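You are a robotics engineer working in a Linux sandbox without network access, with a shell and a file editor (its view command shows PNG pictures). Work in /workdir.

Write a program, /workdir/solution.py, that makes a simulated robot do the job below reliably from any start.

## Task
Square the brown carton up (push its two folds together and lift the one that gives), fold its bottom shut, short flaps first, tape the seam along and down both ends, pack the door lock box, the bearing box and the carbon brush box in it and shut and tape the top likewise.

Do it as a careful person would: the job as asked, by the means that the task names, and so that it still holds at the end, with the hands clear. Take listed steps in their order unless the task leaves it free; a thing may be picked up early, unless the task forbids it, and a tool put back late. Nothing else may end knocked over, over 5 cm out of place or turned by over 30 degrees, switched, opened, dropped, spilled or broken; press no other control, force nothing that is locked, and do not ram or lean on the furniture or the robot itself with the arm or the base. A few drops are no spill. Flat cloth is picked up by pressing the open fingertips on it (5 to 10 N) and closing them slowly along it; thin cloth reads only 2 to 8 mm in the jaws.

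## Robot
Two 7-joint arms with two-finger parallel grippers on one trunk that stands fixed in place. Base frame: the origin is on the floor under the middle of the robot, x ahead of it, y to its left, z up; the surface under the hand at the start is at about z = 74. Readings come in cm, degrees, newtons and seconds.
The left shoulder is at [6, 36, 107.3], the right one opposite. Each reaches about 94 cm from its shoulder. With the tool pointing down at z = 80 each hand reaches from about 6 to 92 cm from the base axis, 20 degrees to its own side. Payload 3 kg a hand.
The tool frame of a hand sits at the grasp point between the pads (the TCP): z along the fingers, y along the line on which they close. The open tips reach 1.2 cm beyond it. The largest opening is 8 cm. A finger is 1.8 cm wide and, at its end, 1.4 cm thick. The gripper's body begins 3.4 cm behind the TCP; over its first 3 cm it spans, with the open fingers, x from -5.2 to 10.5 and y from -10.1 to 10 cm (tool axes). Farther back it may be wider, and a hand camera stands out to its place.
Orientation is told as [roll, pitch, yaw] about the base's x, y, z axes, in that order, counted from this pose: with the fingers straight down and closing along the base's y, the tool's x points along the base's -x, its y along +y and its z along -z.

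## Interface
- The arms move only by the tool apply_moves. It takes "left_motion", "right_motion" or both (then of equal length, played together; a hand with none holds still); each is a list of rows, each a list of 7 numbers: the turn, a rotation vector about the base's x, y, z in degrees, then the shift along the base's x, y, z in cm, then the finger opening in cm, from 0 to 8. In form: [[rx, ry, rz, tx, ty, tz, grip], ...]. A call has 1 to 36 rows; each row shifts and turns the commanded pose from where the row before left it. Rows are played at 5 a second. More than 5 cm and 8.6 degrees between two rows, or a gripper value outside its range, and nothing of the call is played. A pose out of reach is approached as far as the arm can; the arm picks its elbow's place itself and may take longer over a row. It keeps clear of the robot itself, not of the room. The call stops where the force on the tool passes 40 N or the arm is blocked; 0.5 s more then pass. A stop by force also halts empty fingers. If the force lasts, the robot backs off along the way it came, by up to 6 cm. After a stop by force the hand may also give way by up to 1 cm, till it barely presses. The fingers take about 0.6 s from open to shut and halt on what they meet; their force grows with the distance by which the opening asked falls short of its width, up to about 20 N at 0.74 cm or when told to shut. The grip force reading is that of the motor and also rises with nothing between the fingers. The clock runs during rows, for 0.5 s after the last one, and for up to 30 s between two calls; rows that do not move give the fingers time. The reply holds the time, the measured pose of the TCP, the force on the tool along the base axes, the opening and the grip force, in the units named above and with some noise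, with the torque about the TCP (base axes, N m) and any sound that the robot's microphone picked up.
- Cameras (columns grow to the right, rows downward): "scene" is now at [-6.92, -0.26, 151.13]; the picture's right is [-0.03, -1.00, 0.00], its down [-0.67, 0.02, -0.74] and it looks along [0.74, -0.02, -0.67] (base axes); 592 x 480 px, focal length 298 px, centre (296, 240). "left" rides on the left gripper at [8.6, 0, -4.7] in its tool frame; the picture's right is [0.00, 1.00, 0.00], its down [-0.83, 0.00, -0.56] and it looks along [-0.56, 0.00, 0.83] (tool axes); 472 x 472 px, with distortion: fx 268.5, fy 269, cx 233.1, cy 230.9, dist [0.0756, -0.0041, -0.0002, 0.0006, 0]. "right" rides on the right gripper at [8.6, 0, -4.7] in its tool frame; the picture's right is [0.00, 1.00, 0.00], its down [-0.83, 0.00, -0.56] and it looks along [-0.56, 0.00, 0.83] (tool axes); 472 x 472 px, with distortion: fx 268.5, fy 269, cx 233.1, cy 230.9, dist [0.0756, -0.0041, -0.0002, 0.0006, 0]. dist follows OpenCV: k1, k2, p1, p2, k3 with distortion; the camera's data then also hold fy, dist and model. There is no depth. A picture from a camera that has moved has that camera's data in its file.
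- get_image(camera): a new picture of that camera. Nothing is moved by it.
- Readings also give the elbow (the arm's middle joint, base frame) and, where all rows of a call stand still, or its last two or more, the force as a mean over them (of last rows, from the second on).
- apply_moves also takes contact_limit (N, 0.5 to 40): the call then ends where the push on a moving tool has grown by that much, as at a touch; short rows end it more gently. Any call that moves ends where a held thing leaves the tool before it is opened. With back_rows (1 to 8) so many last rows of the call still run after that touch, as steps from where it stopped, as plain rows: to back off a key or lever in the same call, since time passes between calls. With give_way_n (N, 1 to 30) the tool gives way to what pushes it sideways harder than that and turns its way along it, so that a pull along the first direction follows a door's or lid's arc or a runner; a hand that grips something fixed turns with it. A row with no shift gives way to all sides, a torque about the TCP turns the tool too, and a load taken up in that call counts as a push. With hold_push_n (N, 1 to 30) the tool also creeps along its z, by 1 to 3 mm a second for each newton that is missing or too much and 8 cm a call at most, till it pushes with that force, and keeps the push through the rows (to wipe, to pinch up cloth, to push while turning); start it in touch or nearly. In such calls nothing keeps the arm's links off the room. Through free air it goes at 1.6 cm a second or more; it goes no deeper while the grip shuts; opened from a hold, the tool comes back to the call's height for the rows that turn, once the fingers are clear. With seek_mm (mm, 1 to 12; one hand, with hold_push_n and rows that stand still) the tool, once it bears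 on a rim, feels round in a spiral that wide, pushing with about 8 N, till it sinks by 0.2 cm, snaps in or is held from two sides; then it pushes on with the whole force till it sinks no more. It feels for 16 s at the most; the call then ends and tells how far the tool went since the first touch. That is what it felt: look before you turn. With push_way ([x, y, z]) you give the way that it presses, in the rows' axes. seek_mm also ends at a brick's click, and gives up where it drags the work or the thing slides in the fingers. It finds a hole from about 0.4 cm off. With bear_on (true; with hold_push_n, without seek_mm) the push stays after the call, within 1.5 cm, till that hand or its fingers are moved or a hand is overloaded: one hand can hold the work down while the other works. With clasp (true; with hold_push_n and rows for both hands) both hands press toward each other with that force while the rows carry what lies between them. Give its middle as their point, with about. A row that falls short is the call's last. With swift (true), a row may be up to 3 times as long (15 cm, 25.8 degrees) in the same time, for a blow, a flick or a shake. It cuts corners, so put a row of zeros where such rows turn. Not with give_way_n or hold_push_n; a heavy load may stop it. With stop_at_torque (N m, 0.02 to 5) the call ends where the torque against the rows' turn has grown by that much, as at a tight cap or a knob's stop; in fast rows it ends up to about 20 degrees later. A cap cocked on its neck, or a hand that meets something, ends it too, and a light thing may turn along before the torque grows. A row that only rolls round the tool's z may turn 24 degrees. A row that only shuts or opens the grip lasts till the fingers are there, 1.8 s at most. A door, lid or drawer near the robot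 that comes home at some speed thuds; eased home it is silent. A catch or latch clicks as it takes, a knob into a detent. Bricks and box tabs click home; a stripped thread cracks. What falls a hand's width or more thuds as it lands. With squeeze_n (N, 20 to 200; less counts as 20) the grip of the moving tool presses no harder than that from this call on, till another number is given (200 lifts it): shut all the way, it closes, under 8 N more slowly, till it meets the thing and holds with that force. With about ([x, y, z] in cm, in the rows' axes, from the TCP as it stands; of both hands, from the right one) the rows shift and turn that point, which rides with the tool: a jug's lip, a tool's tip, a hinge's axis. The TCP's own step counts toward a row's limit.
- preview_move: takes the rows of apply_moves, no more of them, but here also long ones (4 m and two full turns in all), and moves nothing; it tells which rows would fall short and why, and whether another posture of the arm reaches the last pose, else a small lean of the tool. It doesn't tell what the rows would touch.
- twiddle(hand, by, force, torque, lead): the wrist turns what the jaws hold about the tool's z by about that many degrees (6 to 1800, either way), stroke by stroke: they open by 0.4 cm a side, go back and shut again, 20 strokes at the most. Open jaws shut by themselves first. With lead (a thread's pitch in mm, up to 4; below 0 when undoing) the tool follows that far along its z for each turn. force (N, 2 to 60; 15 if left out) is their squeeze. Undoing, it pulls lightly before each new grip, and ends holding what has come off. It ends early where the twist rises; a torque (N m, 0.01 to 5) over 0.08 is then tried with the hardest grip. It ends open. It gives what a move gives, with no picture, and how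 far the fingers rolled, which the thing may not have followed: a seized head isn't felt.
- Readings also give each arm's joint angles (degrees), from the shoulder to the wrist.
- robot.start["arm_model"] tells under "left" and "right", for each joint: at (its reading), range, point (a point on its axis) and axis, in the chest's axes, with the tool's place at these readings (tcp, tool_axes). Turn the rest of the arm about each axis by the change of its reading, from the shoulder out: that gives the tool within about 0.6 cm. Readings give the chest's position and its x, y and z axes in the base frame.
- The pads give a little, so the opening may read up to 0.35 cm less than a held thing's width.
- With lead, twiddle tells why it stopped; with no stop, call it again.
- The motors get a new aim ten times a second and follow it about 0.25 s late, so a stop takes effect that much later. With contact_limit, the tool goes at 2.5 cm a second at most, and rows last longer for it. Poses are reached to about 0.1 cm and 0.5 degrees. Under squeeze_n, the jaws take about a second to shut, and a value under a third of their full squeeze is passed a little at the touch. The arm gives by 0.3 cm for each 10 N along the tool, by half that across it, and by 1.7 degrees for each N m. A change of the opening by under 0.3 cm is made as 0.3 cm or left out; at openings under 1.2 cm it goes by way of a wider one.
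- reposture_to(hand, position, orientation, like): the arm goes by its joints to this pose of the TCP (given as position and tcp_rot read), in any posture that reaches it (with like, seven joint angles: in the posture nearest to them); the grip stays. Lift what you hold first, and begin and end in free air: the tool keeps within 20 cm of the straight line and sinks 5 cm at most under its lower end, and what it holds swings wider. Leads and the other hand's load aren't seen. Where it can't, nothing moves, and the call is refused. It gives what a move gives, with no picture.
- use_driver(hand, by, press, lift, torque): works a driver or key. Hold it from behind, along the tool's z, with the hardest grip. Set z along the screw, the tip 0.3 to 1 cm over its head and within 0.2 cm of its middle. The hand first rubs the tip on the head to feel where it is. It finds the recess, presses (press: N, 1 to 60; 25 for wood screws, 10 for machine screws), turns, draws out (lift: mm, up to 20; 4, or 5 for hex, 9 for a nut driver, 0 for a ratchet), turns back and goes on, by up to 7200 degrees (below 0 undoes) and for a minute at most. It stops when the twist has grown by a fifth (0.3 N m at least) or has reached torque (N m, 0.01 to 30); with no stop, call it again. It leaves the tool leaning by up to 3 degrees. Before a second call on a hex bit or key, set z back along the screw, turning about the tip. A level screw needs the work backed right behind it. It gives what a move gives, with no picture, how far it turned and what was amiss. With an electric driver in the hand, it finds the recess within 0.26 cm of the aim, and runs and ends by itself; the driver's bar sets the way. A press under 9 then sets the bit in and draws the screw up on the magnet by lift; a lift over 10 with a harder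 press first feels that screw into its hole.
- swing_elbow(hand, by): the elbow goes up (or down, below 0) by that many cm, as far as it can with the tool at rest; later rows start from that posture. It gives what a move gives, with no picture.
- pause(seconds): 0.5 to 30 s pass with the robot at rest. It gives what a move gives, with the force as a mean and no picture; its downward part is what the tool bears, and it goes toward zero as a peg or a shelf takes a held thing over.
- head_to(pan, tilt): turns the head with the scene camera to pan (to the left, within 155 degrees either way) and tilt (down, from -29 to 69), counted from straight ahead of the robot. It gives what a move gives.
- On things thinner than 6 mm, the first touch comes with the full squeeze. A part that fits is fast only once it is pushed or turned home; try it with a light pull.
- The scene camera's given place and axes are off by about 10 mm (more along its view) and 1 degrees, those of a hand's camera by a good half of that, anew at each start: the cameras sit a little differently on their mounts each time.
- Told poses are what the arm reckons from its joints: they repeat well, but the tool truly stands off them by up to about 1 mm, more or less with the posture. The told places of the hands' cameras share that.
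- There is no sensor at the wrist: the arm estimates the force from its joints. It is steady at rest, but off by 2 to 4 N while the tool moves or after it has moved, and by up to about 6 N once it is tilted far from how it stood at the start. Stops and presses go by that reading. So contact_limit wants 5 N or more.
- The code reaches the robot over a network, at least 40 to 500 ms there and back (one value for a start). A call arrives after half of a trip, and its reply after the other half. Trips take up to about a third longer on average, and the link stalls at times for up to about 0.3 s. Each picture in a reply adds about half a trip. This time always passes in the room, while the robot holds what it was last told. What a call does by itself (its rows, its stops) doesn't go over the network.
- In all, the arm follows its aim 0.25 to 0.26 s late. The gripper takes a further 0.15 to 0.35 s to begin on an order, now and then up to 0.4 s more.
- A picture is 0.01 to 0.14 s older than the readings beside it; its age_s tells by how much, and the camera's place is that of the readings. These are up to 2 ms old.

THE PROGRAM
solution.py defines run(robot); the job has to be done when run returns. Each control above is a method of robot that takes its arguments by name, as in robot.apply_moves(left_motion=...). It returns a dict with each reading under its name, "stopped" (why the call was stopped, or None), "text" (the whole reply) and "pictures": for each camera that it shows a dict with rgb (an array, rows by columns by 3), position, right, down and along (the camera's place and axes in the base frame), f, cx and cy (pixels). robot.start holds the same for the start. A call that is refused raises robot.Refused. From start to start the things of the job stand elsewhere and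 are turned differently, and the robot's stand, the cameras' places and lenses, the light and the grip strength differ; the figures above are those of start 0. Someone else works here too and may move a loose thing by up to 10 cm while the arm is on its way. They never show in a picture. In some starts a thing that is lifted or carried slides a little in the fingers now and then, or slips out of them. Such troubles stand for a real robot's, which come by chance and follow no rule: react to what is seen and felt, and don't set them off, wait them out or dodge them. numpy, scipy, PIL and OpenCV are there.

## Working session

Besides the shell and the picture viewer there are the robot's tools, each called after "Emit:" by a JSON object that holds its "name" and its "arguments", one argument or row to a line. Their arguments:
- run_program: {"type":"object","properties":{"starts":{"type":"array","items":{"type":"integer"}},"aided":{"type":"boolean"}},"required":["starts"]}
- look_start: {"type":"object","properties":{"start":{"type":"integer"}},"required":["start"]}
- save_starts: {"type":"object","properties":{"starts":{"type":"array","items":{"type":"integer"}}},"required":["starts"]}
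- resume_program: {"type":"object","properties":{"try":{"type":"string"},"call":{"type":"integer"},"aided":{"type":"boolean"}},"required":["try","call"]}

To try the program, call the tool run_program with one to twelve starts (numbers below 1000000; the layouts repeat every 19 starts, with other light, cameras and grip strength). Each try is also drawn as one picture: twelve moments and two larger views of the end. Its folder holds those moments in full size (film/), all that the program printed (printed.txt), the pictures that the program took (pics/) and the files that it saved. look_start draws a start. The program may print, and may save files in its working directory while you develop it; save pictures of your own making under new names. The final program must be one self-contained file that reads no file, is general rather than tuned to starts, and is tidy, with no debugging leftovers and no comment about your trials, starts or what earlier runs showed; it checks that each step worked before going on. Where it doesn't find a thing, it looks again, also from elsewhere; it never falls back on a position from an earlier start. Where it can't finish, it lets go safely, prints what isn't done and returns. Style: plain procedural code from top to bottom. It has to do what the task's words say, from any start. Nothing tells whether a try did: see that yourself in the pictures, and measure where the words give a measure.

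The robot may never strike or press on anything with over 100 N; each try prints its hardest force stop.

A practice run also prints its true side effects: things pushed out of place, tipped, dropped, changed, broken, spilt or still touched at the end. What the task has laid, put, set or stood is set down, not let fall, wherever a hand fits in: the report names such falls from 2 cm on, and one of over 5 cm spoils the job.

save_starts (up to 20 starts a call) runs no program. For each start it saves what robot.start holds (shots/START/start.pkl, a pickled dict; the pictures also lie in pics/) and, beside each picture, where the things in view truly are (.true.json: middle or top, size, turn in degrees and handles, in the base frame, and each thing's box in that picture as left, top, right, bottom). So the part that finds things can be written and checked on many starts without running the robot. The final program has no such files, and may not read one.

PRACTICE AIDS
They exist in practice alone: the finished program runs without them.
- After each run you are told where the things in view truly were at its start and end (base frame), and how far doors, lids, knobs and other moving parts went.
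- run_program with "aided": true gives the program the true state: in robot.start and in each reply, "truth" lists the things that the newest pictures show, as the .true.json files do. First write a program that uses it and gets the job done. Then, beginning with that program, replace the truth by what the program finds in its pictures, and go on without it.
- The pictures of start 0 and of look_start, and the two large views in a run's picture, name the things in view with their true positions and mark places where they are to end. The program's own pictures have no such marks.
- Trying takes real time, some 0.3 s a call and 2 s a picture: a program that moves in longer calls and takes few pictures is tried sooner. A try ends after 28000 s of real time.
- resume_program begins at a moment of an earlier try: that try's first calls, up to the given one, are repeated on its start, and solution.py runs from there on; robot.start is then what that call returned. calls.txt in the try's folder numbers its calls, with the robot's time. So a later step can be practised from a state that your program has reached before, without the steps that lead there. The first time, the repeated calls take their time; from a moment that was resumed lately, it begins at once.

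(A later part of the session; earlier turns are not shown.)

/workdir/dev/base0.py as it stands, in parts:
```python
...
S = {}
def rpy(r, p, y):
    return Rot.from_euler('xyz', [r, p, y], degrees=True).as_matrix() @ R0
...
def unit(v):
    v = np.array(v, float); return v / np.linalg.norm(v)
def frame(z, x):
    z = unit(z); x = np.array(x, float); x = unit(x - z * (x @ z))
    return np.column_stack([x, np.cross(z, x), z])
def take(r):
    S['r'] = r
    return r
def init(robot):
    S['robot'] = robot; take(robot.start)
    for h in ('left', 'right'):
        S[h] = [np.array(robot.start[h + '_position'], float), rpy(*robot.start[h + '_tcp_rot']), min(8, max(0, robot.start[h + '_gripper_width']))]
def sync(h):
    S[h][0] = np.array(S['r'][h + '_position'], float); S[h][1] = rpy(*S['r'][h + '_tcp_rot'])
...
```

View /tmp/g.png

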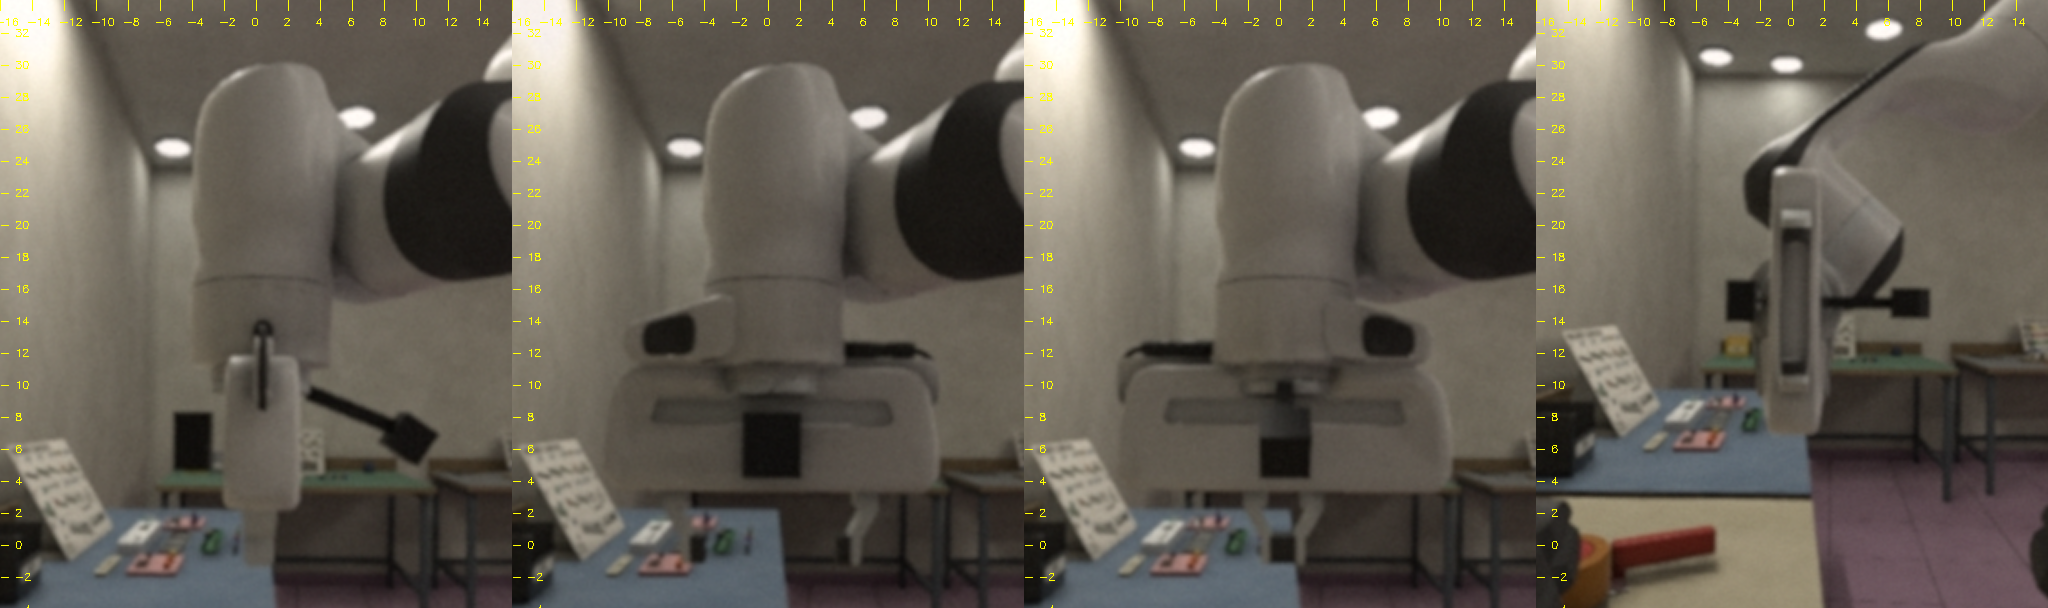

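```bash
cd /workdir; cat >> dev/base0.py <<'EOF'
Z = np.array([0, 0, 1.0])
def rotz(a): return Rot.from_euler('z', a, degrees=True).as_matrix()
def rota(ax, a): return Rot.from_rotvec(unit(ax) * a, degrees=True).as_matrix()
def path(left=None, right=None, step=3.0, turn=7.0, **kw):
    """left/right: lists of (p,R,w) waypoints of equal length"""
    goals = {h: g for h, g in (('left', left), ('right', right)) if g is not None}
    cur = {h: list(S[h]) for h in goals}
    rows = {h: [] for h in goals}; ends = {h: [] for h in goals}
    for i in range(len(next(iter(goals.values())))):
        n = 1; d = {}
        for h, gs in goals.items():
            g = gs[i]
            p = cur[h][0] if g[0] is None else np.array(g[0], float)
            R = cur[h][1] if g[1] is None else g[1]
            w = cur[h][2] if len(g) < 3 or g[2] is None else g[2]
            rv = Rot.from_matrix(R @ cur[h][1].T).as_rotvec(degrees=True)
            d[h] = (rv, p - cur[h][0], w); cur[h] = [p, R, w]
            n = max(n, int(np.ceil(np.linalg.norm(rv) / turn - 1e-6)), int(np.ceil(np.linalg.norm(d[h][1]) / step - 1e-6)))
        for h, v in d.items():
            rows[h] += [[*map(float, v[0] / n), *map(float, v[1] / n), float(v[2])]] * n
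    N = len(next(iter(rows.values())))
    for k in range(0, N, 36):
        r = take(S['robot'].apply_moves(**{h + '_motion': v[k:k + 36] for h, v in rows.items()}, **kw))
        if r['stopped']:
            print('STOP', r['stopped'])
            for h in goals: sync(h); S[h][2] = cur[h][2]
            return r
    for h in goals:
        S[h] = cur[h]
        e = np.linalg.norm(np.array(r[h + '_position']) - cur[h][0])
        if 'hold_push_n' in kw or 'give_way_n' in kw: S[h][0] = np.array(r[h + '_position'])
        elif e > 0.5: print('short', h, round(e, 2), r[h + '_joint angles']); sync(h)
    return r
def st(tag=''):
    r = S['r']
    print(tag, 't', r['time'], *[f"| {h[0]} {r[h+'_position']} F{r[h+'_wrist_force']} M{r[h+'_moment']} w{r[h+'_gripper_width']}" for h in ('left', 'right')])
def truth(cam='scene', show=True):
    r = S['robot'].get_image(camera=cam)
    T = {t['name'].replace('brown carton ', ''): t for t in r.get('truth', [])}
    S.setdefault('T', {}).update(T)
    if show:
        print('   ', {''.join(w[0] + w[1] * (w in ('back','bottom')) for w in k.split()): t['now'] for k, t in T.items() if 'now' in t},
              *[(k[:9], t.get('centre', t.get('top')), t['yaw'], t.get('tilt')) for k, t in T.items() if k in ('brown carton', 'inside', 'red tape gun') or (show == 2 and 'box' in k)])
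    return T
def hold(n=5, **kw):
    return take(S['robot'].pause(seconds=n * 0.2))
EOF
cat dev/base0.py - > solution.py <<'EOF'
def run(robot):
    init(robot)
    T={t['name']:t for t in robot.start['truth']}
    c=np.array(T['brown carton']['centre']);c[2]=74; a=np.radians(T['brown carton']['yaw'])
    el=np.array([np.cos(a),np.sin(a),0]);eh=np.array([-np.sin(a),np.cos(a),0])
    t=np.radians(42)
    RL=frame(el*np.cos(t)-Z*np.sin(t),Z)
    RR=frame(-Z,el)
    tipL=lambda p: p-RL@[-0.9,0,1.2]
    tipR=lambda p: p-RR@[-0.9,0,1.2]
    robot.head_to(pan=-10,tilt=45)
    path(left=[(tipL(c-el*13+Z*15),RL,0)],right=[(tipR(c+el*25.5+Z*15),RR,0)])
    path(left=[(tipL(c-el*12+Z*0.25),RL,0)],right=[(tipR(c+el*25.5+Z*0.25),RR,0)],step=1.5)
    st();truth()
    path(left=[(tipL(c-el*10.6+Z*0.25),RL,0)],step=0.5)
    st()
    path(right=[(tipR(c+el*22+Z*0.25),RR,0)],step=0.2,contact_limit=8)
    st();truth()
    print((np.array(S['r']['right_position'])-c)@el-0.9)
    path(right=[(S['right'][0]+Z*3.5,RR,0)],step=0.2,hold_push_n=8,push_way=list(-el))
    st();truth()
    print(S['r']['text'][:300])
    truth('right');truth('left')
EOF
```

```text
(no output)
```

Emit:
{"name": "run_program", "arguments": {
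  "starts": [13],
  "aided": true
}}

```text
start 13: the program ran to its end; ended at 18 s after 11 calls; force stops 0; side effects: wc carton right is still touched; wc carton left is still touched; picture: runs/005_start13/film.png
truly, at the start (base frame, cm): brown carton middle [68.4, -7.2, 74.2], turned -89.0 degrees; door lock box middle [60.4, 18.7, 76.0], turned -15.0 degrees; brown carton inside top [64.0, -7.3, 81.3], turned -89.0 degrees; bearing box middle [76.6, 14.8, 75.0], turned 44.0 degrees; carbon brush box middle [83.6, 31.3, 75.3], turned -51.0 degrees; brown carton back bottom flap middle [60.1, -21.4, 75.1], turned to 0.0 degrees (shut 90.0, open 0.0); brown carton back wall middle [68.7, -21.2, 75.1], turned to 178.0 degrees (shut 90.0, open 0.0); brown carton back top flap middle [77.4, -21.1, 75.1], turned to 0.0 degrees (shut 90.0, open 0.0); brown carton front bottom flap middle [59.8, -7.4, 74.2], turned to 0.0 degrees (shut 90.0, open 0.0); brown carton left bottom flap middle [60.1, -4.4, 74.8], turned to 0.0 degrees (shut 90.0, open 0.0); brown carton left wall middle [68.4, -4.2, 74.8], turned to 2.0 degrees (shut 90.0, open 0.0); brown carton front top flap middle [77.1, -7.1, 74.2], turned to 0.0 degrees (shut 90.0, open 0.0); brown carton left top flap middle [76.6, -4.1, 74.8], turned to 0.0 degrees (shut 90.0, open 0.0); red tape gun middle [78.4, -40.1, 76.9], turned 24.0 degrees
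truly, at the end (base frame, cm): brown carton middle [68.6, -6.3, 75.2], turned -89.0 degrees; door lock box middle [60.4, 18.7, 76.0], turned -15.0 degrees; brown carton inside top [64.1, -5.6, 82.3], turned -89.0 degrees; carbon brush box middle [83.6, 31.3, 75.3], turned -51.0 degrees; brown carton left wall middle [68.5, -3.2, 75.5], turned to 2.0 degrees (shut 90.0, open 0.0); brown carton right wall middle [68.9, -23.2, 77.1], turned to 2.0 degrees (shut 90.0, open 0.0); brown carton back wall middle [68.8, -20.1, 77.4], turned to 178.0 degrees (shut 90.0, open 0.0); brown carton left bottom flap middle [60.3, -3.4, 75.5], turned to 0.0 degrees (shut 90.0, open 0.0); brown carton left top flap middle [76.8, -3.1, 75.5], turned to 0.0 degrees (shut 90.0, open 0.0); brown carton right bottom flap middle [60.6, -23.3, 77.1], turned to -0.0 degrees (shut 90.0, open 0.0); brown carton right top flap middle [77.1, -23.0, 77.1], turned to -0.0 degrees (shut 90.0, open 0.0); brown carton front bottom flap middle [59.9, -6.4, 75.2], turned to 0.0 degrees (shut 90.0, open 0.0); brown carton back bottom flap middle [60.2, -20.3, 77.4], turned to 0.0 degrees (shut 90.0, open 0.0); brown carton back top flap middle [77.4, -20.0, 77.4], turned to 0.0 degrees (shut 90.0, open 0.0); red tape gun middle [78.8, -40.4, 76.9], turned 23.0 degrees; leaflet middle [109.8, -14.9, 87.3], turned -92.0 degrees
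truly, parts that move: brown carton back bottom flap turns from 90 (shut) to 0 (open) degrees: 0 at the start, 0 to 0 on the way, 0 at the end; brown carton back wall turns from 90 (shut) to 0 (open) degrees: 178 at the start, 178 to 178 on the way, 178 at the end; brown carton back top flap turns from 90 (shut) to 0 (open) degrees: 0 at the start, 0 to 0 on the way, 0 at the end; brown carton front bottom flap turns from 90 (shut) to 0 (open) degrees: 0 at the start, 0 to 0 on the way, 0 at the end; brown carton left bottom flap turns from 90 (shut) to 0 (open) degrees: 0 at the start, 0 to 0 on the way, 0 at the end; brown carton left wall turns from 90 (shut) to 0 (open) degrees: 2 at the start, 2 to 2 on the way, 2 at the end; brown carton front top flap turns from 90 (shut) to 0 (open) degrees: 0 at the start, 0 to 0 on the way, 0 at the end; brown carton left top flap turns from 90 (shut) to 0 (open) degrees: 0 at the start, 0 to 0 on the way, 0 at the end
 t 7.6 | l [68.2, 5.04, 75.63] F[0.8, 1.1, 1.6] M[0.04, -0.02, -0.12] w0.0 | r [68.95, -33.53, 75.65] F[1.4, 0.5, 5.5] M[0.02, -0.31, 0.1] w0.0
    {'lw': 2.0, 'baw': 178.0, 'lbof': 0.0, 'ltf': 0.0, 'fbof': 0.0, 'babof': 0.0, 'batf': 0.0, 'ftf': 0.0} ('brown car', [68.4, -7.2, 74.2], -89.0, 0) ('inside', [64.0, -7.3, 81.3], -89.0, None) ('red tape ', [78.6, -40.1, 77.1], 24.0, 4)
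 t 9.2 | l [68.2, 3.64, 75.61] F[2.2, 2.4, 0.8] M[0.01, 0.16, -0.19] w0.0 | r [68.95, -33.54, 75.64] F[1.1, 0.4, 6.0] M[0.04, -0.32, 0.1] w0.0
STOP stopped in row 15 (right hand): the force on the tool changed by as much as was asked; the commanded pose now lies on the row's line, as far along as the tool got
 t 12.9 | l [68.31, 4.0, 75.74] F[1.6, 3.1, 2.2] M[0.08, 0.08, -0.1] w0.0 | r [68.82, -31.53, 75.44] F[1.7, -1.1, 0.5] M[0.25, 0.0, -0.11] w0.0
    {'lw': 2.0, 'baw': 178.0, 'lbof': 0.0, 'ltf': 0.0, 'fbof': 0.0, 'babof': 0.0, 'ftf': 0.0, 'batf': 0.0} ('brown car', [68.5, -6.7, 74.2], -89.0, 0) ('inside', [64.0, -6.8, 81.3], -89.0, None) ('red tape ', [78.8, -40.4, 76.9], 23.0, 0)
23.43362443385866
 t 17.4 | l [68.39, 4.39, 75.72] F[1.2, 7.3, 2.0] M[0.22, -0.02, -0.09] w0.0 | r [68.84, -30.96, 78.83] F[1.8, -7.0, -0.1] M[0.11, 0.04, -0.18] w0.0
    {'lw': 2.0, 'baw': 178.0, 'lbof': 0.0, 'ltf': 0.0, 'fbof': 0.0, 'ftf': 0.0, 'babof': 0.0, 'batf': 0.0} ('brown car', [68.6, -6.3, 75.2], -89.0, 6) ('inside', [64.1, -5.6, 82.3], -89.0, None) ('red tape ', [78.8, -40.4, 76.9], 23.0, 0)
time: 17.4
left_position: [68.39, 4.39, 75.72]
left_tcp_rot: [0.2, 47.6, 91.2]
left_wrist_force: [1.2, 7.3, 2.0]
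left_moment: [0.22, -0.02, -0.09]
left_gripper_width: 0.0
left_grip_force: 22.1
left_joint angles: [10.0, 52.7, 12.5, 93.1, 66.1, 38.9, 52.5]
left_elbow: [35.32, 29.01, 119.99]
right_posi
    {'lw': 2.0, 'rw': 2.0, 'baw': 178.0, 'lbof': 0.0, 'ltf': 0.0, 'rbof': -0.0, 'rtf': -0.0, 'fbof': 0.0, 'ftf': 0.0, 'babof': 0.0, 'batf': 0.0} ('brown car', [68.6, -6.3, 75.2], -89.0, 6) ('inside', [64.1, -5.6, 82.3], -89.0, None)
    {'lw': 2.0, 'rw': 2.0, 'baw': 178.0, 'lbof': 0.0, 'ltf': 0.0, 'rbof': -0.0, 'rtf': -0.0, 'fbof': 0.0, 'babof': 0.0, 'batf': 0.0} ('brown car', [68.6, -6.3, 75.2], -89.0, 6) ('inside', [64.1, -5.6, 82.3], -89.0, None) ('red tape ', [78.8, -40.4, 76.9], 23.0, 0)
```

```bash
cd /workdir; cat runs/005_start13/calls.txt; cat dev/base0.py - > solution.py <<'EOF'
def run(robot):
    init(robot)
    S['left'][2]=S['right'][2]=0
    a=np.radians(-89)
    el=np.array([np.cos(a),np.sin(a),0]);eh=np.array([-np.sin(a),np.cos(a),0])
    for i in range(14):
        r=path(right=[(S['right'][0]-el*0.15,None,0)])
        st()
        if r['stopped']: break
        if i%2: truth('left')
EOF
```

```text
1 1.2 s head_to
2 4.9 s apply_moves
3 7.6 s apply_moves
4 7.7 s get_image
5 9.2 s apply_moves
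6 12.9 s apply_moves
7 13.0 s get_image
8 17.4 s apply_moves
9 17.5 s get_image
10 17.8 s get_image
11 18.0 s get_image
```

Emit:
{"name": "resume_program", "arguments": {
  "try": "runs/005_start13",
  "call": 8,
  "aided": true
}}

```text
start 13: the program ran to its end; ended at 31 s after 21 calls; force stops 0; side effects: wc carton right is still touched; wc carton back is still touched; wc carton left is still touched; picture: runs/006_start13/film.png
truly, at the start (base frame, cm): brown carton middle [68.4, -7.2, 74.2], turned -89.0 degrees; door lock box middle [60.4, 18.7, 76.0], turned -15.0 degrees; brown carton inside top [64.0, -7.3, 81.3], turned -89.0 degrees; bearing box middle [76.6, 14.8, 75.0], turned 44.0 degrees; carbon brush box middle [83.6, 31.3, 75.3], turned -51.0 degrees; brown carton back bottom flap middle [60.1, -21.4, 75.1], turned to 0.0 degrees (shut 90.0, open 0.0); brown carton back wall middle [68.7, -21.2, 75.1], turned to 178.0 degrees (shut 90.0, open 0.0); brown carton back top flap middle [77.4, -21.1, 75.1], turned to 0.0 degrees (shut 90.0, open 0.0); brown carton front bottom flap middle [59.8, -7.4, 74.2], turned to 0.0 degrees (shut 90.0, open 0.0); brown carton left bottom flap middle [60.1, -4.4, 74.8], turned to 0.0 degrees (shut 90.0, open 0.0); brown carton left wall middle [68.4, -4.2, 74.8], turned to 2.0 degrees (shut 90.0, open 0.0); brown carton front top flap middle [77.1, -7.1, 74.2], turned to 0.0 degrees (shut 90.0, open 0.0); brown carton left top flap middle [76.6, -4.1, 74.8], turned to 0.0 degrees (shut 90.0, open 0.0); red tape gun middle [78.4, -40.1, 76.9], turned 24.0 degrees
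truly, at the end (base frame, cm): brown carton middle [68.8, -5.2, 75.2], turned -89.0 degrees; door lock box middle [60.4, 18.7, 76.0], turned -15.0 degrees; brown carton inside top [64.3, -4.5, 82.3], turned -89.0 degrees; carbon brush box middle [83.6, 31.3, 75.3], turned -51.0 degrees; brown carton left wall middle [68.8, -2.1, 75.5], turned to 2.0 degrees (shut 90.0, open 0.0); brown carton right wall middle [69.0, -22.1, 77.2], turned to 2.0 degrees (shut 90.0, open 0.0); brown carton back wall middle [69.0, -19.0, 77.5], turned to 178.0 degrees (shut 90.0, open 0.0); brown carton left bottom flap middle [60.5, -2.3, 75.5], turned to 0.0 degrees (shut 90.0, open 0.0); brown carton left top flap middle [77.0, -2.0, 75.5], turned to 0.0 degrees (shut 90.0, open 0.0); brown carton right bottom flap middle [60.8, -22.2, 77.2], turned to -0.0 degrees (shut 90.0, open 0.0); brown carton right top flap middle [77.3, -22.0, 77.2], turned to -0.0 degrees (shut 90.0, open 0.0); brown carton front bottom flap middle [60.2, -5.3, 75.2], turned to 0.0 degrees (shut 90.0, open 0.0); brown carton back bottom flap middle [60.3, -19.1, 77.5], turned to 0.0 degrees (shut 90.0, open 0.0); brown carton back top flap middle [77.6, -18.9, 77.5], turned to 0.0 degrees (shut 90.0, open 0.0); red tape gun middle [78.8, -40.4, 76.9], turned 23.0 degrees; leaflet middle [109.8, -14.9, 87.3], turned -92.0 degrees
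truly, parts that move: brown carton back bottom flap turns from 90 (shut) to 0 (open) degrees: 0 at the start, 0 to 0 on the way, 0 at the end; brown carton back wall turns from 90 (shut) to 0 (open) degrees: 178 at the start, 178 to 178 on the way, 178 at the end; brown carton back top flap turns from 90 (shut) to 0 (open) degrees: 0 at the start, 0 to 0 on the way, 0 at the end; brown carton front bottom flap turns from 90 (shut) to 0 (open) degrees: 0 at the start, 0 to 0 on the way, 0 at the end; brown carton left bottom flap turns from 90 (shut) to 0 (open) degrees: 0 at the start, 0 to 0 on the way, 0 at the end; brown carton left wall turns from 90 (shut) to 0 (open) degrees: 2 at the start, 2 to 2 on the way, 2 at the end; brown carton front top flap turns from 90 (shut) to 0 (open) degrees: 0 at the start, 0 to 0 on the way, 0 at the end; brown carton left top flap turns from 90 (shut) to 0 (open) degrees: 0 at the start, 0 to 0 on the way, 0 at the end
9] F[1.2, -14.8, 2.1] M[0.14, 0.02, -0.17] w0.0
    {'lw': 2.0, 'baw': 178.0, 'lbof': 0.0, 'ltf': 0.0, 'fbof': 0.0, 'ftf': 0.0, 'babof': 0.0, 'batf': 0.0} ('brown car', [68.7, -5.9, 75.2], -89.0, 6) ('inside', [64.2, -5.2, 82.3], -89.0, None) ('red tape ', [78.8, -40.4, 76.9], 23.0, 0)
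short right 0.53 [-3.5, 38.8, 8.7, 107.9, -10.1, 33.6, -79.0]
 t 24.2 | l [68.52, 4.87, 75.71] F[1.4, 14.9, 3.6] M[0.36, 0.04, -0.15] w0.0 | r [68.93, -30.42, 78.96] F[1.0, -16.2, 2.2] M[0.03, -0.07, -0.13] w0.0
 t 25.1 | l [68.52, 4.93, 75.72] F[0.7, 16.1, 4.0] M[0.38, 0.04, -0.13] w0.0 | r [68.92, -30.34, 78.98] F[1.1, -17.1, 2.7] M[-0.07, 0.0, -0.06] w0.0
    {'lw': 2.0, 'baw': 178.0, 'lbof': 0.0, 'ltf': 0.0, 'fbof': 0.0, 'ftf': 0.0, 'babof': 0.0, 'batf': 0.0} ('brown car', [68.7, -5.7, 75.2], -89.0, 6) ('inside', [64.2, -5.0, 82.3], -89.0, None) ('red tape ', [78.8, -40.4, 76.9], 23.0, 0)
 t 26.2 | l [68.57, 5.03, 75.71] F[1.6, 17.3, 3.7] M[0.36, 0.06, -0.2] w0.0 | r [68.87, -30.25, 78.97] F[1.0, -18.4, 3.1] M[-0.06, -0.07, 0.02] w0.0
 t 27.0 | l [68.57, 5.1, 75.71] F[2.1, 18.6, 3.7] M[0.42, 0.14, -0.26] w0.0 | r [68.9, -30.16, 78.97] F[1.0, -19.9, 3.1] M[-0.2, -0.08, -0.03] w0.0
    {'lw': 2.0, 'baw': 178.0, 'lbof': 0.0, 'ltf': 0.0, 'fbof': 0.0, 'ftf': 0.0, 'babof': 0.0, 'batf': 0.0} ('brown car', [68.7, -5.5, 75.2], -89.0, 6) ('inside', [64.3, -4.8, 82.3], -89.0, None) ('red tape ', [78.8, -40.4, 76.9], 23.0, 0)
 t 28.2 | l [68.58, 5.14, 75.71] F[2.0, 19.2, 3.9] M[0.43, 0.14, -0.27] w0.0 | r [68.89, -30.11, 78.98] F[1.1, -20.4, 3.1] M[-0.22, -0.06, -0.03] w0.0
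 t 29.0 | l [68.61, 5.23, 75.72] F[2.1, 20.2, 3.7] M[0.46, 0.13, -0.31] w0.0 | r [68.92, -30.03, 79.01] F[0.7, -22.0, 3.7] M[-0.15, -0.1, -0.16] w0.0
    {'lw': 2.0, 'baw': 178.0, 'lbof': 0.0, 'ltf': 0.0, 'fbof': 0.0, 'ftf': 0.0, 'babof': 0.0, 'batf': 0.0} ('brown car', [68.7, -5.4, 75.2], -89.0, 6) ('inside', [64.3, -4.7, 82.3], -89.0, None) ('red tape ', [78.8, -40.4, 76.9], 23.0, 0)
 t 30.1 | l [68.64, 5.31, 75.71] F[2.2, 21.8, 4.1] M[0.47, 0.13, -0.3] w0.0 | r [68.95, -29.95, 78.98] F[0.9, -24.3, 3.5] M[-0.03, -0.16, -0.03] w0.0
 t 31.0 | l [68.65, 5.41, 75.71] F[2.2, 23.4, 4.4] M[0.47, 0.12, -0.33] w0.0 | r [68.98, -29.83, 79.01] F[1.2, -25.3, 3.6] M[0.01, 0.0, -0.03] w0.0
    {'lw': 2.0, 'baw': 178.0, 'lbof': 0.0, 'ltf': 0.0, 'fbof': 0.0, 'ftf': 0.0, 'babof': 0.0, 'batf': 0.0} ('brown car', [68.8, -5.2, 75.2], -89.0, 6) ('inside', [64.3, -4.5, 82.3], -89.0, None) ('red tape ', [78.8, -40.4, 76.9], 23.0, 0)
```

```bash
cd /workdir; cat dev/base0.py - > solution.py <<'EOF'
def run(robot):
    init(robot)
    T={t['name']:t for t in robot.start['truth']}
    c=np.array(T['brown carton']['centre']);c[2]=74; a=np.radians(T['brown carton']['yaw'])
    el=np.array([np.cos(a),np.sin(a),0]);eh=np.array([-np.sin(a),np.cos(a),0])
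    t=np.radians(0)
    RL=frame(el*np.sin(t)-Z*np.cos(t),-el)
    RR=frame(-Z,-el)
    tipL=lambda p: p-RL@[-0.9,0,1.2]
    tipR=lambda p: p-RR@[0.9,0,1.2]
    robot.head_to(pan=-10,tilt=45)
    path(left=[(tipL(c-el*11+Z*15),RL,0)],right=[(tipR(c+el*25+Z*15),RR,0)])
    path(left=[(tipL(c-el*11+Z*1),RL,0)],right=[(tipR(c+el*25+Z*1),RR,0)],step=1.5)
    st()
    path(left=[(tipL(c-el*11-Z*1),RL,0)],step=0.2,contact_limit=5);st()
    zl=S['r']['left_position'][2]
    path(left=[(S['left'][0]+Z*0.2,None)])
    path(right=[(tipR(c+el*25-Z*1),RR,0)],step=0.2,contact_limit=5);st()
    path(right=[(S['right'][0]+Z*0.3,None)])
    path(left=[(S['left'][0]+el*0.8,None)],right=[(S['right'][0]-el*0.8,None)],step=0.2);st()
    for i in range(8):
        r=path(left=[(S['left'][0]+el*0.2,None)],right=[(S['right'][0]-el*0.2+Z*0.15,None,0)])
        st()
        if r['stopped']: break
        if i%2: truth('scene')
    truth('right')
EOF
sed -i 's/elif e > 0.5: print/elif e > 2.5: print/' solution.py dev/base0.py
```

```text
(no output)
```

Emit:
{"name": "run_program", "arguments": {
  "starts": [9],
  "aided": true
}}

```text
start 9: the program ran to its end; ended at 22 s after 21 calls; force stops 0; side effects: wc carton is still touched; wc carton right is still touched; wc carton back is still touched; wc carton left is still touched; picture: runs/007_start9/film.png
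truly, at the start (base frame, cm): brown carton middle [68.9, -8.9, 74.2], turned -98.0 degrees; door lock box middle [67.8, 23.6, 76.0], turned 27.0 degrees; brown carton inside top [64.5, -8.3, 81.3], turned -98.0 degrees; bearing box middle [79.7, 5.8, 75.0], turned 174.0 degrees; carbon brush box middle [67.4, 11.9, 75.3], turned -132.0 degrees; brown carton right bottom flap middle [58.5, -24.6, 74.4], turned to -0.0 degrees (shut 90.0, open 0.0); brown carton right wall middle [66.7, -25.7, 74.4], turned to 2.0 degrees (shut 90.0, open 0.0); brown carton back bottom flap middle [58.5, -21.6, 75.1], turned to 0.0 degrees (shut 90.0, open 0.0); brown carton back wall middle [67.1, -22.7, 75.1], turned to 178.0 degrees (shut 90.0, open 0.0); brown carton back top flap middle [75.6, -23.9, 75.1], turned to 0.0 degrees (shut 90.0, open 0.0); brown carton front bottom flap middle [60.4, -7.7, 74.2], turned to 0.0 degrees (shut 90.0, open 0.0); brown carton left bottom flap middle [61.2, -4.8, 74.8], turned to 0.0 degrees (shut 90.0, open 0.0); brown carton left wall middle [69.3, -5.9, 74.8], turned to 2.0 degrees (shut 90.0, open 0.0); brown carton front top flap middle [77.5, -10.0, 74.2], turned to 0.0 degrees (shut 90.0, open 0.0); brown carton left top flap middle [77.5, -7.0, 74.8], turned to 0.0 degrees (shut 90.0, open 0.0); red tape gun middle [86.1, -55.5, 76.9], turned -7.0 degrees
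truly, at the end (base frame, cm): brown carton middle [69.1, -8.9, 74.2], turned -98.0 degrees; door lock box middle [67.8, 23.6, 76.0], turned 27.0 degrees; brown carton inside top [64.7, -8.2, 81.3], turned -98.0 degrees; bearing box middle [79.7, 5.8, 75.0], turned 174.0 degrees; carbon brush box middle [67.4, 11.9, 75.3], turned -132.0 degrees; brown carton left wall middle [69.5, -5.8, 75.2], turned to 5.5 degrees (shut 90.0, open 0.0); brown carton back wall middle [67.2, -22.7, 75.9], turned to 174.5 degrees (shut 90.0, open 0.0); brown carton left top flap middle [77.7, -7.0, 75.2], turned to 0.0 degrees (shut 90.0, open 0.0); brown carton left bottom flap middle [61.3, -4.7, 75.2], turned to 0.0 degrees (shut 90.0, open 0.0); brown carton right bottom flap middle [58.6, -24.6, 74.8], turned to -0.0 degrees (shut 90.0, open 0.0); brown carton front top flap middle [77.6, -10.0, 74.2], turned to 0.0 degrees (shut 90.0, open 0.0); brown carton back bottom flap middle [58.6, -21.5, 75.9], turned to 0.0 degrees (shut 90.0, open 0.0); brown carton back top flap middle [75.8, -23.8, 75.9], turned to 0.0 degrees (shut 90.0, open 0.0); brown carton front bottom flap middle [60.5, -7.7, 74.2], turned to 0.0 degrees (shut 90.0, open 0.0); red tape gun middle [86.1, -55.5, 76.9], turned -7.0 degrees; leaflet middle [102.4, -19.0, 87.3], turned -83.0 degrees
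truly, parts that move: brown carton right bottom flap turns from 90 (shut) to 0 (open) degrees: -0 at the start, -0 to -0 on the way, -0 at the end; brown carton right wall turns from 90 (shut) to 0 (open) degrees: 2 at the start, 2 to 5.5 on the way, 5.5 at the end; brown carton back bottom flap turns from 90 (shut) to 0 (open) degrees: 0 at the start, 0 to 0 on the way, 0 at the end; brown carton back wall turns from 90 (shut) to 0 (open) degrees: 178 at the start, 174.5 to 178 on the way, 174.5 at the end; brown carton back top flap turns from 90 (shut) to 0 (open) degrees: 0 at the start, 0 to 0 on the way, 0 at the end; brown carton front bottom flap turns from 90 (shut) to 0 (open) degrees: 0 at the start, 0 to 0 on the way, 0 at the end; brown carton left bottom flap turns from 90 (shut) to 0 (open) degrees: 0 at the start, 0 to 0 on the way, 0 at the end; brown carton left wall turns from 90 (shut) to 0 (open) degrees: 2 at the start, 2 to 5.5 on the way, 5.5 at the end

 t 15.5 | l [70.47, 2.01, 75.42] F[0.2, 1.4, -0.5] M[-0.21, -0.01, 0.22] w0.0 | r [65.56, -33.51, 75.63] F[-0.7, -1.6, -0.2] M[0.1, -0.19, 0.0] w0.0
 t 16.3 | l [70.5, 1.93, 75.42] F[0.9, 3.3, -0.1] M[-0.1, 0.06, 0.21] w0.0 | r [65.61, -33.5, 75.82] F[-0.8, -4.5, -1.6] M[0.12, -0.1, 0.05] w0.0
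    {'lw': 2.0, 'rw': 2.0, 'baw': 178.0, 'ltf': 0.0, 'rbof': -0.0, 'lbof': 0.0, 'ftf': 0.0, 'babof': 0.0, 'batf': 0.0, 'fbof': 0.0} ('brown car', [68.9, -8.9, 74.2], -98.0, 0) ('inside', [64.5, -8.3, 81.4], -98.0, None) ('red tape ', [86.1, -55.5, 76.9], -7.0, 0)
 t 17.3 | l [70.55, 1.91, 75.42] F[2.1, 7.1, -0.1] M[-0.03, 0.08, 0.22] w0.0 | r [65.58, -33.49, 75.9] F[-1.3, -8.4, -1.8] M[0.1, -0.02, 0.16] w0.0
 t 18.1 | l [70.56, 1.93, 75.43] F[2.1, 10.5, 0.2] M[0.0, 0.08, 0.21] w0.0 | r [65.64, -33.48, 76.06] F[-1.3, -11.4, -2.0] M[0.03, -0.05, 0.07] w0.0
    {'lw': 2.0, 'rw': 2.0, 'baw': 178.0, 'ltf': 0.0, 'rbof': -0.0, 'lbof': 0.0, 'ftf': 0.0, 'babof': 0.0, 'batf': 0.0, 'fbof': 0.0} ('brown car', [69.0, -8.9, 74.2], -98.0, 0) ('inside', [64.6, -8.2, 81.4], -98.0, None) ('red tape ', [86.1, -55.5, 76.9], -7.0, 0)
 t 19.0 | l [70.6, 1.91, 75.43] F[2.3, 13.7, 0.6] M[0.04, 0.08, 0.18] w0.0 | r [65.62, -33.48, 76.2] F[-1.1, -13.4, -1.8] M[-0.07, 0.13, -0.05] w0.0
 t 19.8 | l [70.64, 1.92, 75.43] F[2.5, 18.2, 1.2] M[0.04, 0.06, 0.15] w0.0 | r [65.65, -33.44, 76.39] F[-1.4, -18.9, -1.2] M[-0.03, 0.15, -0.08] w0.0
    {'lw': 2.0, 'rw': 2.0, 'baw': 178.0, 'ltf': 0.0, 'rbof': -0.0, 'lbof': 0.0, 'ftf': 0.0, 'babof': 0.0, 'batf': 0.0, 'fbof': 0.0} ('brown car', [69.1, -8.9, 74.3], -98.0, 1) ('inside', [64.7, -8.1, 81.5], -98.0, None) ('red tape ', [86.1, -55.5, 76.9], -7.0, 0)
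 t 20.8 | l [70.65, 1.92, 75.43] F[3.6, 21.2, 1.5] M[0.06, 0.08, 0.15] w0.0 | r [65.65, -33.41, 76.5] F[-1.6, -20.7, -0.9] M[-0.09, 0.24, -0.08] w0.0
 t 21.6 | l [70.65, 1.91, 75.43] F[2.4, 25.4, 4.2] M[0.08, 0.07, 0.12] w0.0 | r [65.66, -33.39, 76.67] F[-3.0, -24.7, -0.2] M[-0.2, 0.1, -0.1] w0.0
    {'lw': 5.5, 'rw': 5.5, 'baw': 174.5, 'ltf': 0.0, 'lbof': 0.0, 'rbof': -0.0, 'ftf': 0.0, 'babof': 0.0, 'batf': 0.0, 'fbof': 0.0} ('brown car', [69.1, -8.9, 74.2], -98.0, 0) ('inside', [64.7, -8.2, 81.3], -98.0, None) ('red tape ', [86.1, -55.5, 76.9], -7.0, 0)
    {'lw': 5.5, 'baw': 174.5, 'ltf': 0.0, 'lbof': 0.0, 'rbof': -0.0, 'ftf': 0.0, 'babof': 0.0, 'batf': 0.0, 'fbof': 0.0} ('brown car', [69.1, -8.9, 74.2], -98.0, 0) ('inside', [64.7, -8.2, 81.3], -98.0, None) ('red tape ', [86.1, -55.5, 76.9], -7.0, 0)
```

```bash
cd /workdir; cat dev/base0.py - > solution.py <<'EOF'
def run(robot):
    init(robot)
    S['left'][2]=S['right'][2]=0
    a=np.radians(-98)
    el=np.array([np.cos(a),np.sin(a),0]);eh=np.array([-np.sin(a),np.cos(a),0])
    arc=lambda t: 14*(el*np.cos(np.radians(t))+Z*np.sin(np.radians(t)))
    p0=S['right'][0].copy(); l0=S['left'][0].copy(); RL=S['left'][1]
    for th,rel in ((10,0.4),(15,0.7),(20,0.9),(30,1.0),(40,1.05),(50,1.1),(60,1.1)):
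        r=path(left=[(l0-el*rel,None)],right=[(p0+arc(th)-arc(5.5)+el*rel,None,0)],step=0.5)
        st(th)
        if r['stopped']: break
        if th in (15,30,60): truth('scene')
    r=path(right=[(S['right'][0]+el*2-Z*2,None,0),(S['right'][0]+el*6-Z*5,None,0),(S['right'][0]+el*10-Z*5,None,0)],step=0.5)
    st();truth()
    hold(25);truth()
    hold(100);truth()
EOF
cat > dev/short.txt <<'EOF'
EOF
```

```text
(no output)
```

Emit:
{"name": "resume_program", "arguments": {
  "try": "runs/007_start9",
  "call": 21,
  "aided": true
}}

```text
start 9: the program ran to its end; ended at 64 s after 16 calls; force stops 0; side effects: none; picture: runs/008_start9/film.png
truly, at the start (base frame, cm): brown carton middle [68.9, -8.9, 74.2], turned -98.0 degrees; door lock box middle [67.8, 23.6, 76.0], turned 27.0 degrees; brown carton inside top [64.5, -8.3, 81.3], turned -98.0 degrees; bearing box middle [79.7, 5.8, 75.0], turned 174.0 degrees; carbon brush box middle [67.4, 11.9, 75.3], turned -132.0 degrees; brown carton right bottom flap middle [58.5, -24.6, 74.4], turned to -0.0 degrees (shut 90.0, open 0.0); brown carton right wall middle [66.7, -25.7, 74.4], turned to 2.0 degrees (shut 90.0, open 0.0); brown carton back bottom flap middle [58.5, -21.6, 75.1], turned to 0.0 degrees (shut 90.0, open 0.0); brown carton back wall middle [67.1, -22.7, 75.1], turned to 178.0 degrees (shut 90.0, open 0.0); brown carton back top flap middle [75.6, -23.9, 75.1], turned to 0.0 degrees (shut 90.0, open 0.0); brown carton front bottom flap middle [60.4, -7.7, 74.2], turned to 0.0 degrees (shut 90.0, open 0.0); brown carton left bottom flap middle [61.2, -4.8, 74.8], turned to 0.0 degrees (shut 90.0, open 0.0); brown carton left wall middle [69.3, -5.9, 74.8],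 turned to 2.0 degrees (shut 90.0, open 0.0); brown carton front top flap middle [77.5, -10.0, 74.2], turned to 0.0 degrees (shut 90.0, open 0.0); brown carton left top flap middle [77.5, -7.0, 74.8], turned to 0.0 degrees (shut 90.0, open 0.0); red tape gun middle [86.1, -55.5, 76.9], turned -7.0 degrees
truly, at the end (base frame, cm): brown carton middle [68.8, -9.3, 74.2], turned -98.0 degrees; door lock box middle [67.8, 23.6, 76.0], turned 27.0 degrees; brown carton inside top [64.4, -8.7, 81.3], turned -98.0 degrees; bearing box middle [79.7, 5.8, 75.0], turned 174.0 degrees; carbon brush box middle [67.4, 11.9, 75.3], turned -132.0 degrees; brown carton left wall middle [69.3, -5.8, 77.1], turned to 21.6 degrees (shut 90.0, open 0.0); brown carton left top flap middle [77.5, -6.8, 77.1], turned to 0.0 degrees (shut 90.0, open 0.0); brown carton left bottom flap middle [61.1, -4.7, 77.1], turned to 0.0 degrees (shut 90.0, open 0.0); brown carton front top flap middle [77.4, -10.4, 74.2], turned to 0.1 degrees (shut 90.0, open 0.0); brown carton front bottom flap middle [60.3, -8.2, 74.2], turned to 0.1 degrees (shut 90.0, open 0.0); brown carton back wall middle [67.1, -22.2, 79.7], turned to 158.4 degrees (shut 90.0, open 0.0); brown carton right bottom flap middle [58.5, -24.6, 76.8], turned to -0.0 degrees (shut 90.0, open 0.0); brown carton back bottom flap middle [58.6, -21.1, 79.7], turned to 0.0 degrees (shut 90.0, open 0.0); brown carton back top flap middle [75.7, -23.3, 79.7], turned to 0.0 degrees (shut 90.0, open 0.0); red tape gun middle [86.1, -55.5, 76.9], turned -7.0 degrees; leaflet middle [102.4, -19.0, 87.3], turned -83.0 degrees
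truly, parts that move: brown carton right bottom flap turns from 90 (shut) to 0 (open) degrees: -0 at the start, -0 to -0 on the way, -0 at the end; brown carton right wall turns from 90 (shut) to 0 (open) degrees: 2 at the start, 2 to 59.1 on the way, 21.6 at the end; brown carton back bottom flap turns from 90 (shut) to 0 (open) degrees: 0 at the start, 0 to 0 on the way, 0 at the end; brown carton back wall turns from 90 (shut) to 0 (open) degrees: 178 at the start, 120.9 to 178 on the way, 158.4 at the end; brown carton back top flap turns from 90 (shut) to 0 (open) degrees: 0 at the start, 0 to 0 on the way, 0 at the end; brown carton front bottom flap turns from 90 (shut) to 0 (open) degrees: 0 at the start, 0 to 0.1 on the way, 0.1 at the end; brown carton left bottom flap turns from 90 (shut) to 0 (open) degrees: 0 at the start, 0 to 0 on the way, 0 at the end; brown carton left wall turns from 90 (shut) to 0 (open) degrees: 2 at the start, 2 to 59.1 on the way, 21.6 at the end
, -0.2] M[-0.03, 0.07, 0.19] w0.0 | r [65.72, -33.05, 79.01] F[-1.1, -13.4, 0.3] M[-0.16, 0.12, -0.05] w0.0
    {'lw': 15.3, 'baw': 164.7, 'ltf': 0.0, 'lbof': 0.0, 'rbof': -0.0, 'ftf': 0.0, 'babof': 0.0, 'batf': 0.0, 'fbof': 0.0} ('brown car', [69.1, -8.9, 74.2], -98.0, 0) ('inside', [64.6, -8.3, 81.3], -98.0, None) ('red tape ', [86.1, -55.5, 76.9], -7.0, 0)
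20 t 25.6 | l [70.56, 1.99, 75.42] F[0.8, 10.5, 0.9] M[-0.02, -0.04, 0.2] w0.0 | r [65.77, -32.69, 80.24] F[-0.2, -9.3, -0.9] M[-0.03, 0.1, 0.02] w0.0
30 t 27.2 | l [70.57, 2.02, 75.41] F[1.4, 8.7, 0.5] M[-0.02, -0.02, 0.23] w0.0 | r [65.89, -31.68, 82.46] F[-0.7, -8.8, 1.6] M[-0.01, 0.01, -0.03] w0.0
    {'lw': 30.0, 'ltf': 0.0, 'baw': 150.0, 'lbof': 0.0, 'rbof': -0.0, 'babof': 0.0, 'ftf': 0.0, 'batf': 0.0, 'fbof': 0.0} ('brown car', [69.0, -8.9, 74.2], -98.0, 0) ('inside', [64.6, -8.3, 81.3], -98.0, None) ('red tape ', [86.1, -55.5, 76.9], -7.0, 0)
40 t 28.9 | l [70.55, 2.06, 75.37] F[1.6, 8.7, 0.6] M[-0.02, -0.03, 0.24] w0.0 | r [66.14, -30.33, 84.5] F[-1.8, -9.4, 3.1] M[0.01, -0.05, -0.06] w0.0
50 t 30.5 | l [70.52, 2.04, 75.33] F[1.6, 8.1, 0.7] M[-0.1, 0.01, 0.24] w0.0 | r [66.39, -28.63, 86.3] F[-1.2, -8.2, 4.2] M[-0.04, 0.16, -0.07] w0.0
60 t 32.1 | l [70.74, 2.43, 75.67] F[2.1, 18.0, 5.2] M[-1.16, 0.18, 0.14] w0.0 | r [66.69, -27.01, 87.57] F[-1.0, -16.0, 2.1] M[0.17, 0.05, -0.23] w0.0
    {'lw': 59.1, 'rw': 59.1, 'ltf': 0.0, 'lbof': 0.0, 'baw': 120.9, 'rbof': -0.0, 'babof': 0.0, 'batf': 0.0, 'ftf': 0.0, 'fbof': 0.0} ('brown car', [69.1, -9.2, 74.2], -98.0, 0) ('red tape ', [86.1, -55.5, 76.9], -7.0, 0)
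 t 37.7 | l [70.35, 1.65, 75.38] F[0.1, 2.3, -0.7] M[-0.28, 0.16, 0.24] w0.0 | r [65.2, -36.31, 82.58] F[1.2, 0.5, 0.2] M[0.0, 0.13, -0.09] w0.0
    {'lw': 21.6, 'ltf': 0.0, 'lbof': 0.0, 'ftf': 0.1, 'fbof': 0.1, 'baw': 158.4, 'rbof': -0.0, 'babof': 0.0, 'batf': 0.0} ('brown car', [68.8, -9.3, 74.2], -98.0, 0) ('inside', [64.4, -8.7, 81.3], -98.0, None) ('red tape ', [86.1, -55.5, 76.9], -7.0, 0)
    {'lw': 21.6, 'ltf': 0.0, 'lbof': 0.0, 'ftf': 0.1, 'fbof': 0.1, 'baw': 158.4, 'rbof': -0.0, 'babof': 0.0, 'batf': 0.0} ('brown car', [68.8, -9.3, 74.2], -98.0, 0) ('inside', [64.4, -8.7, 81.3], -98.0, None) ('red tape ', [86.1, -55.5, 76.9], -7.0, 0)
    {'lw': 21.6, 'ltf': 0.0, 'lbof': 0.0, 'ftf': 0.1, 'fbof': 0.1, 'baw': 158.4, 'rbof': -0.0, 'babof': 0.0, 'batf': 0.0} ('brown car', [68.8, -9.3, 74.2], -98.0, 0) ('inside', [64.4, -8.7, 81.3], -98.0, None) ('red tape ', [86.1, -55.5, 76.9], -7.0, 0)
```

```bash
cd /workdir; cat >> dev/base0.py <<'EOF'
def cs(a): return np.cos(np.radians(a)), np.sin(np.radians(a))
def pos(h): return np.array(S['r'][h + '_position'], float)
def force(h): return np.array(S['r'][h + '_wrist_force'], float)
def at(p, R, tip, w=None): return (np.array(p, float) - R @ np.array(tip, float), R, w)
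EOF
cat dev/base0.py - > solution.py <<'EOF'
def run(robot):
    init(robot)
    T={t['name']:t for t in robot.start['truth']}
    c=np.array(T['brown carton']['centre']);c[2]=74; a=np.radians(T['brown carton']['yaw'])
    el=np.array([np.cos(a),np.sin(a),0]);eh=np.array([-np.sin(a),np.cos(a),0])
    RL=frame(el*cs(4)[1]-Z*cs(4)[0],-el)
    RR=frame(el*cs(4)[1]-Z*cs(4)[0],-el)
    L=lambda x,z: at(c+el*x+Z*z,RL,[-0.9,0,1.2],0)
    R=lambda x,z: at(c+el*x+Z*z,RR,[0.9,0,1.2],0)
    robot.head_to(pan=-10,tilt=45)
    path(left=[L(-11,15)],right=[R(25,15)])
    path(left=[L(-11,0.3)],right=[R(25,0.2)],step=1.5)
    path(left=[L(-10,0.3)],right=[R(24,0.2)],step=0.3);st()
    for i in range(1,9):
        path(left=[L(-10+0.2*i,0.3)],right=[R(24-0.2*i,0.2+0.15*i)]);st(i)
        if i>2 and truth(show=False)['left wall']['now']>4: break
    for th,pre in ((10,0.9),(15,0.6),(20,0.45),(30,0.35),(40,0.3),(50,0.3)):
        path(left=[L(-10+pre,0.3)],right=[R(10+14*cs(th)[0]-pre,14*cs(th)[1]-0.3)],step=0.5);st(th)
    truth()
    path(right=[R(10+14*cs(th)[0],14*cs(th)[1]-0.3) for th in (40,30,20)]+[R(26,4)],step=1)
    T=truth()
    c=np.array(T['brown carton']['centre']);c[2]=74
    th0=T['left wall']['now']
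    path(left=[L(-12,0.5),L(-14,16)],right=[R(27,4),R(27,16)])
    RL=frame(el*cs(40)[0]-Z*cs(40)[1],Z)
    RR=frame(-el*cs(20)[1]-Z*cs(20)[0],-eh)
    L=lambda x,z: at(c+el*x+Z*z,RL,[-0.9,0,1.2],0)
    R=lambda x,z: at(c+el*x+Z*z,RR,[0,2.25,1.2],4.5)
    path(left=[(S['left'][0],rpy(0,0,0)),L(-13,12)],right=[(S['right'][0],rpy(0,0,0)),R(22,14)])
    top=lambda th: 0.35+14*cs(th)[1]+0.35
    fold=lambda th: 10+14*cs(th)[0]+0.35*cs(th)[1]
    path(left=[L(-12,0.3),L(-11.2,0.3)],right=[R(fold(th0)-3.5,top(th0)+0.3),R(fold(th0)-4.3,top(th0)+0.3)],step=1);st()
    for th in (30,40,50,60,70,80):
        path(right=[R(fold(th)-4.6,top(th)+(0.1 if th<70 else -0.1 if th<80 else -0.5))],step=0.7);st(th)
    truth()
    path(left=[L(-24,3)],step=2);st();truth()
    for th in (90,100,110,120,130):
        path(right=[R(fold(th)-4.6,top(th)-0.5)],step=0.7);st(th)
    truth()
    path(right=[R(fold(th)-4.6,top(th)-0.3) for th in (120,110,100,90)]+[R(fold(90)-3,top(90)+3)],step=0.7);st()
    truth()
EOF
```

```text
(no output)
```

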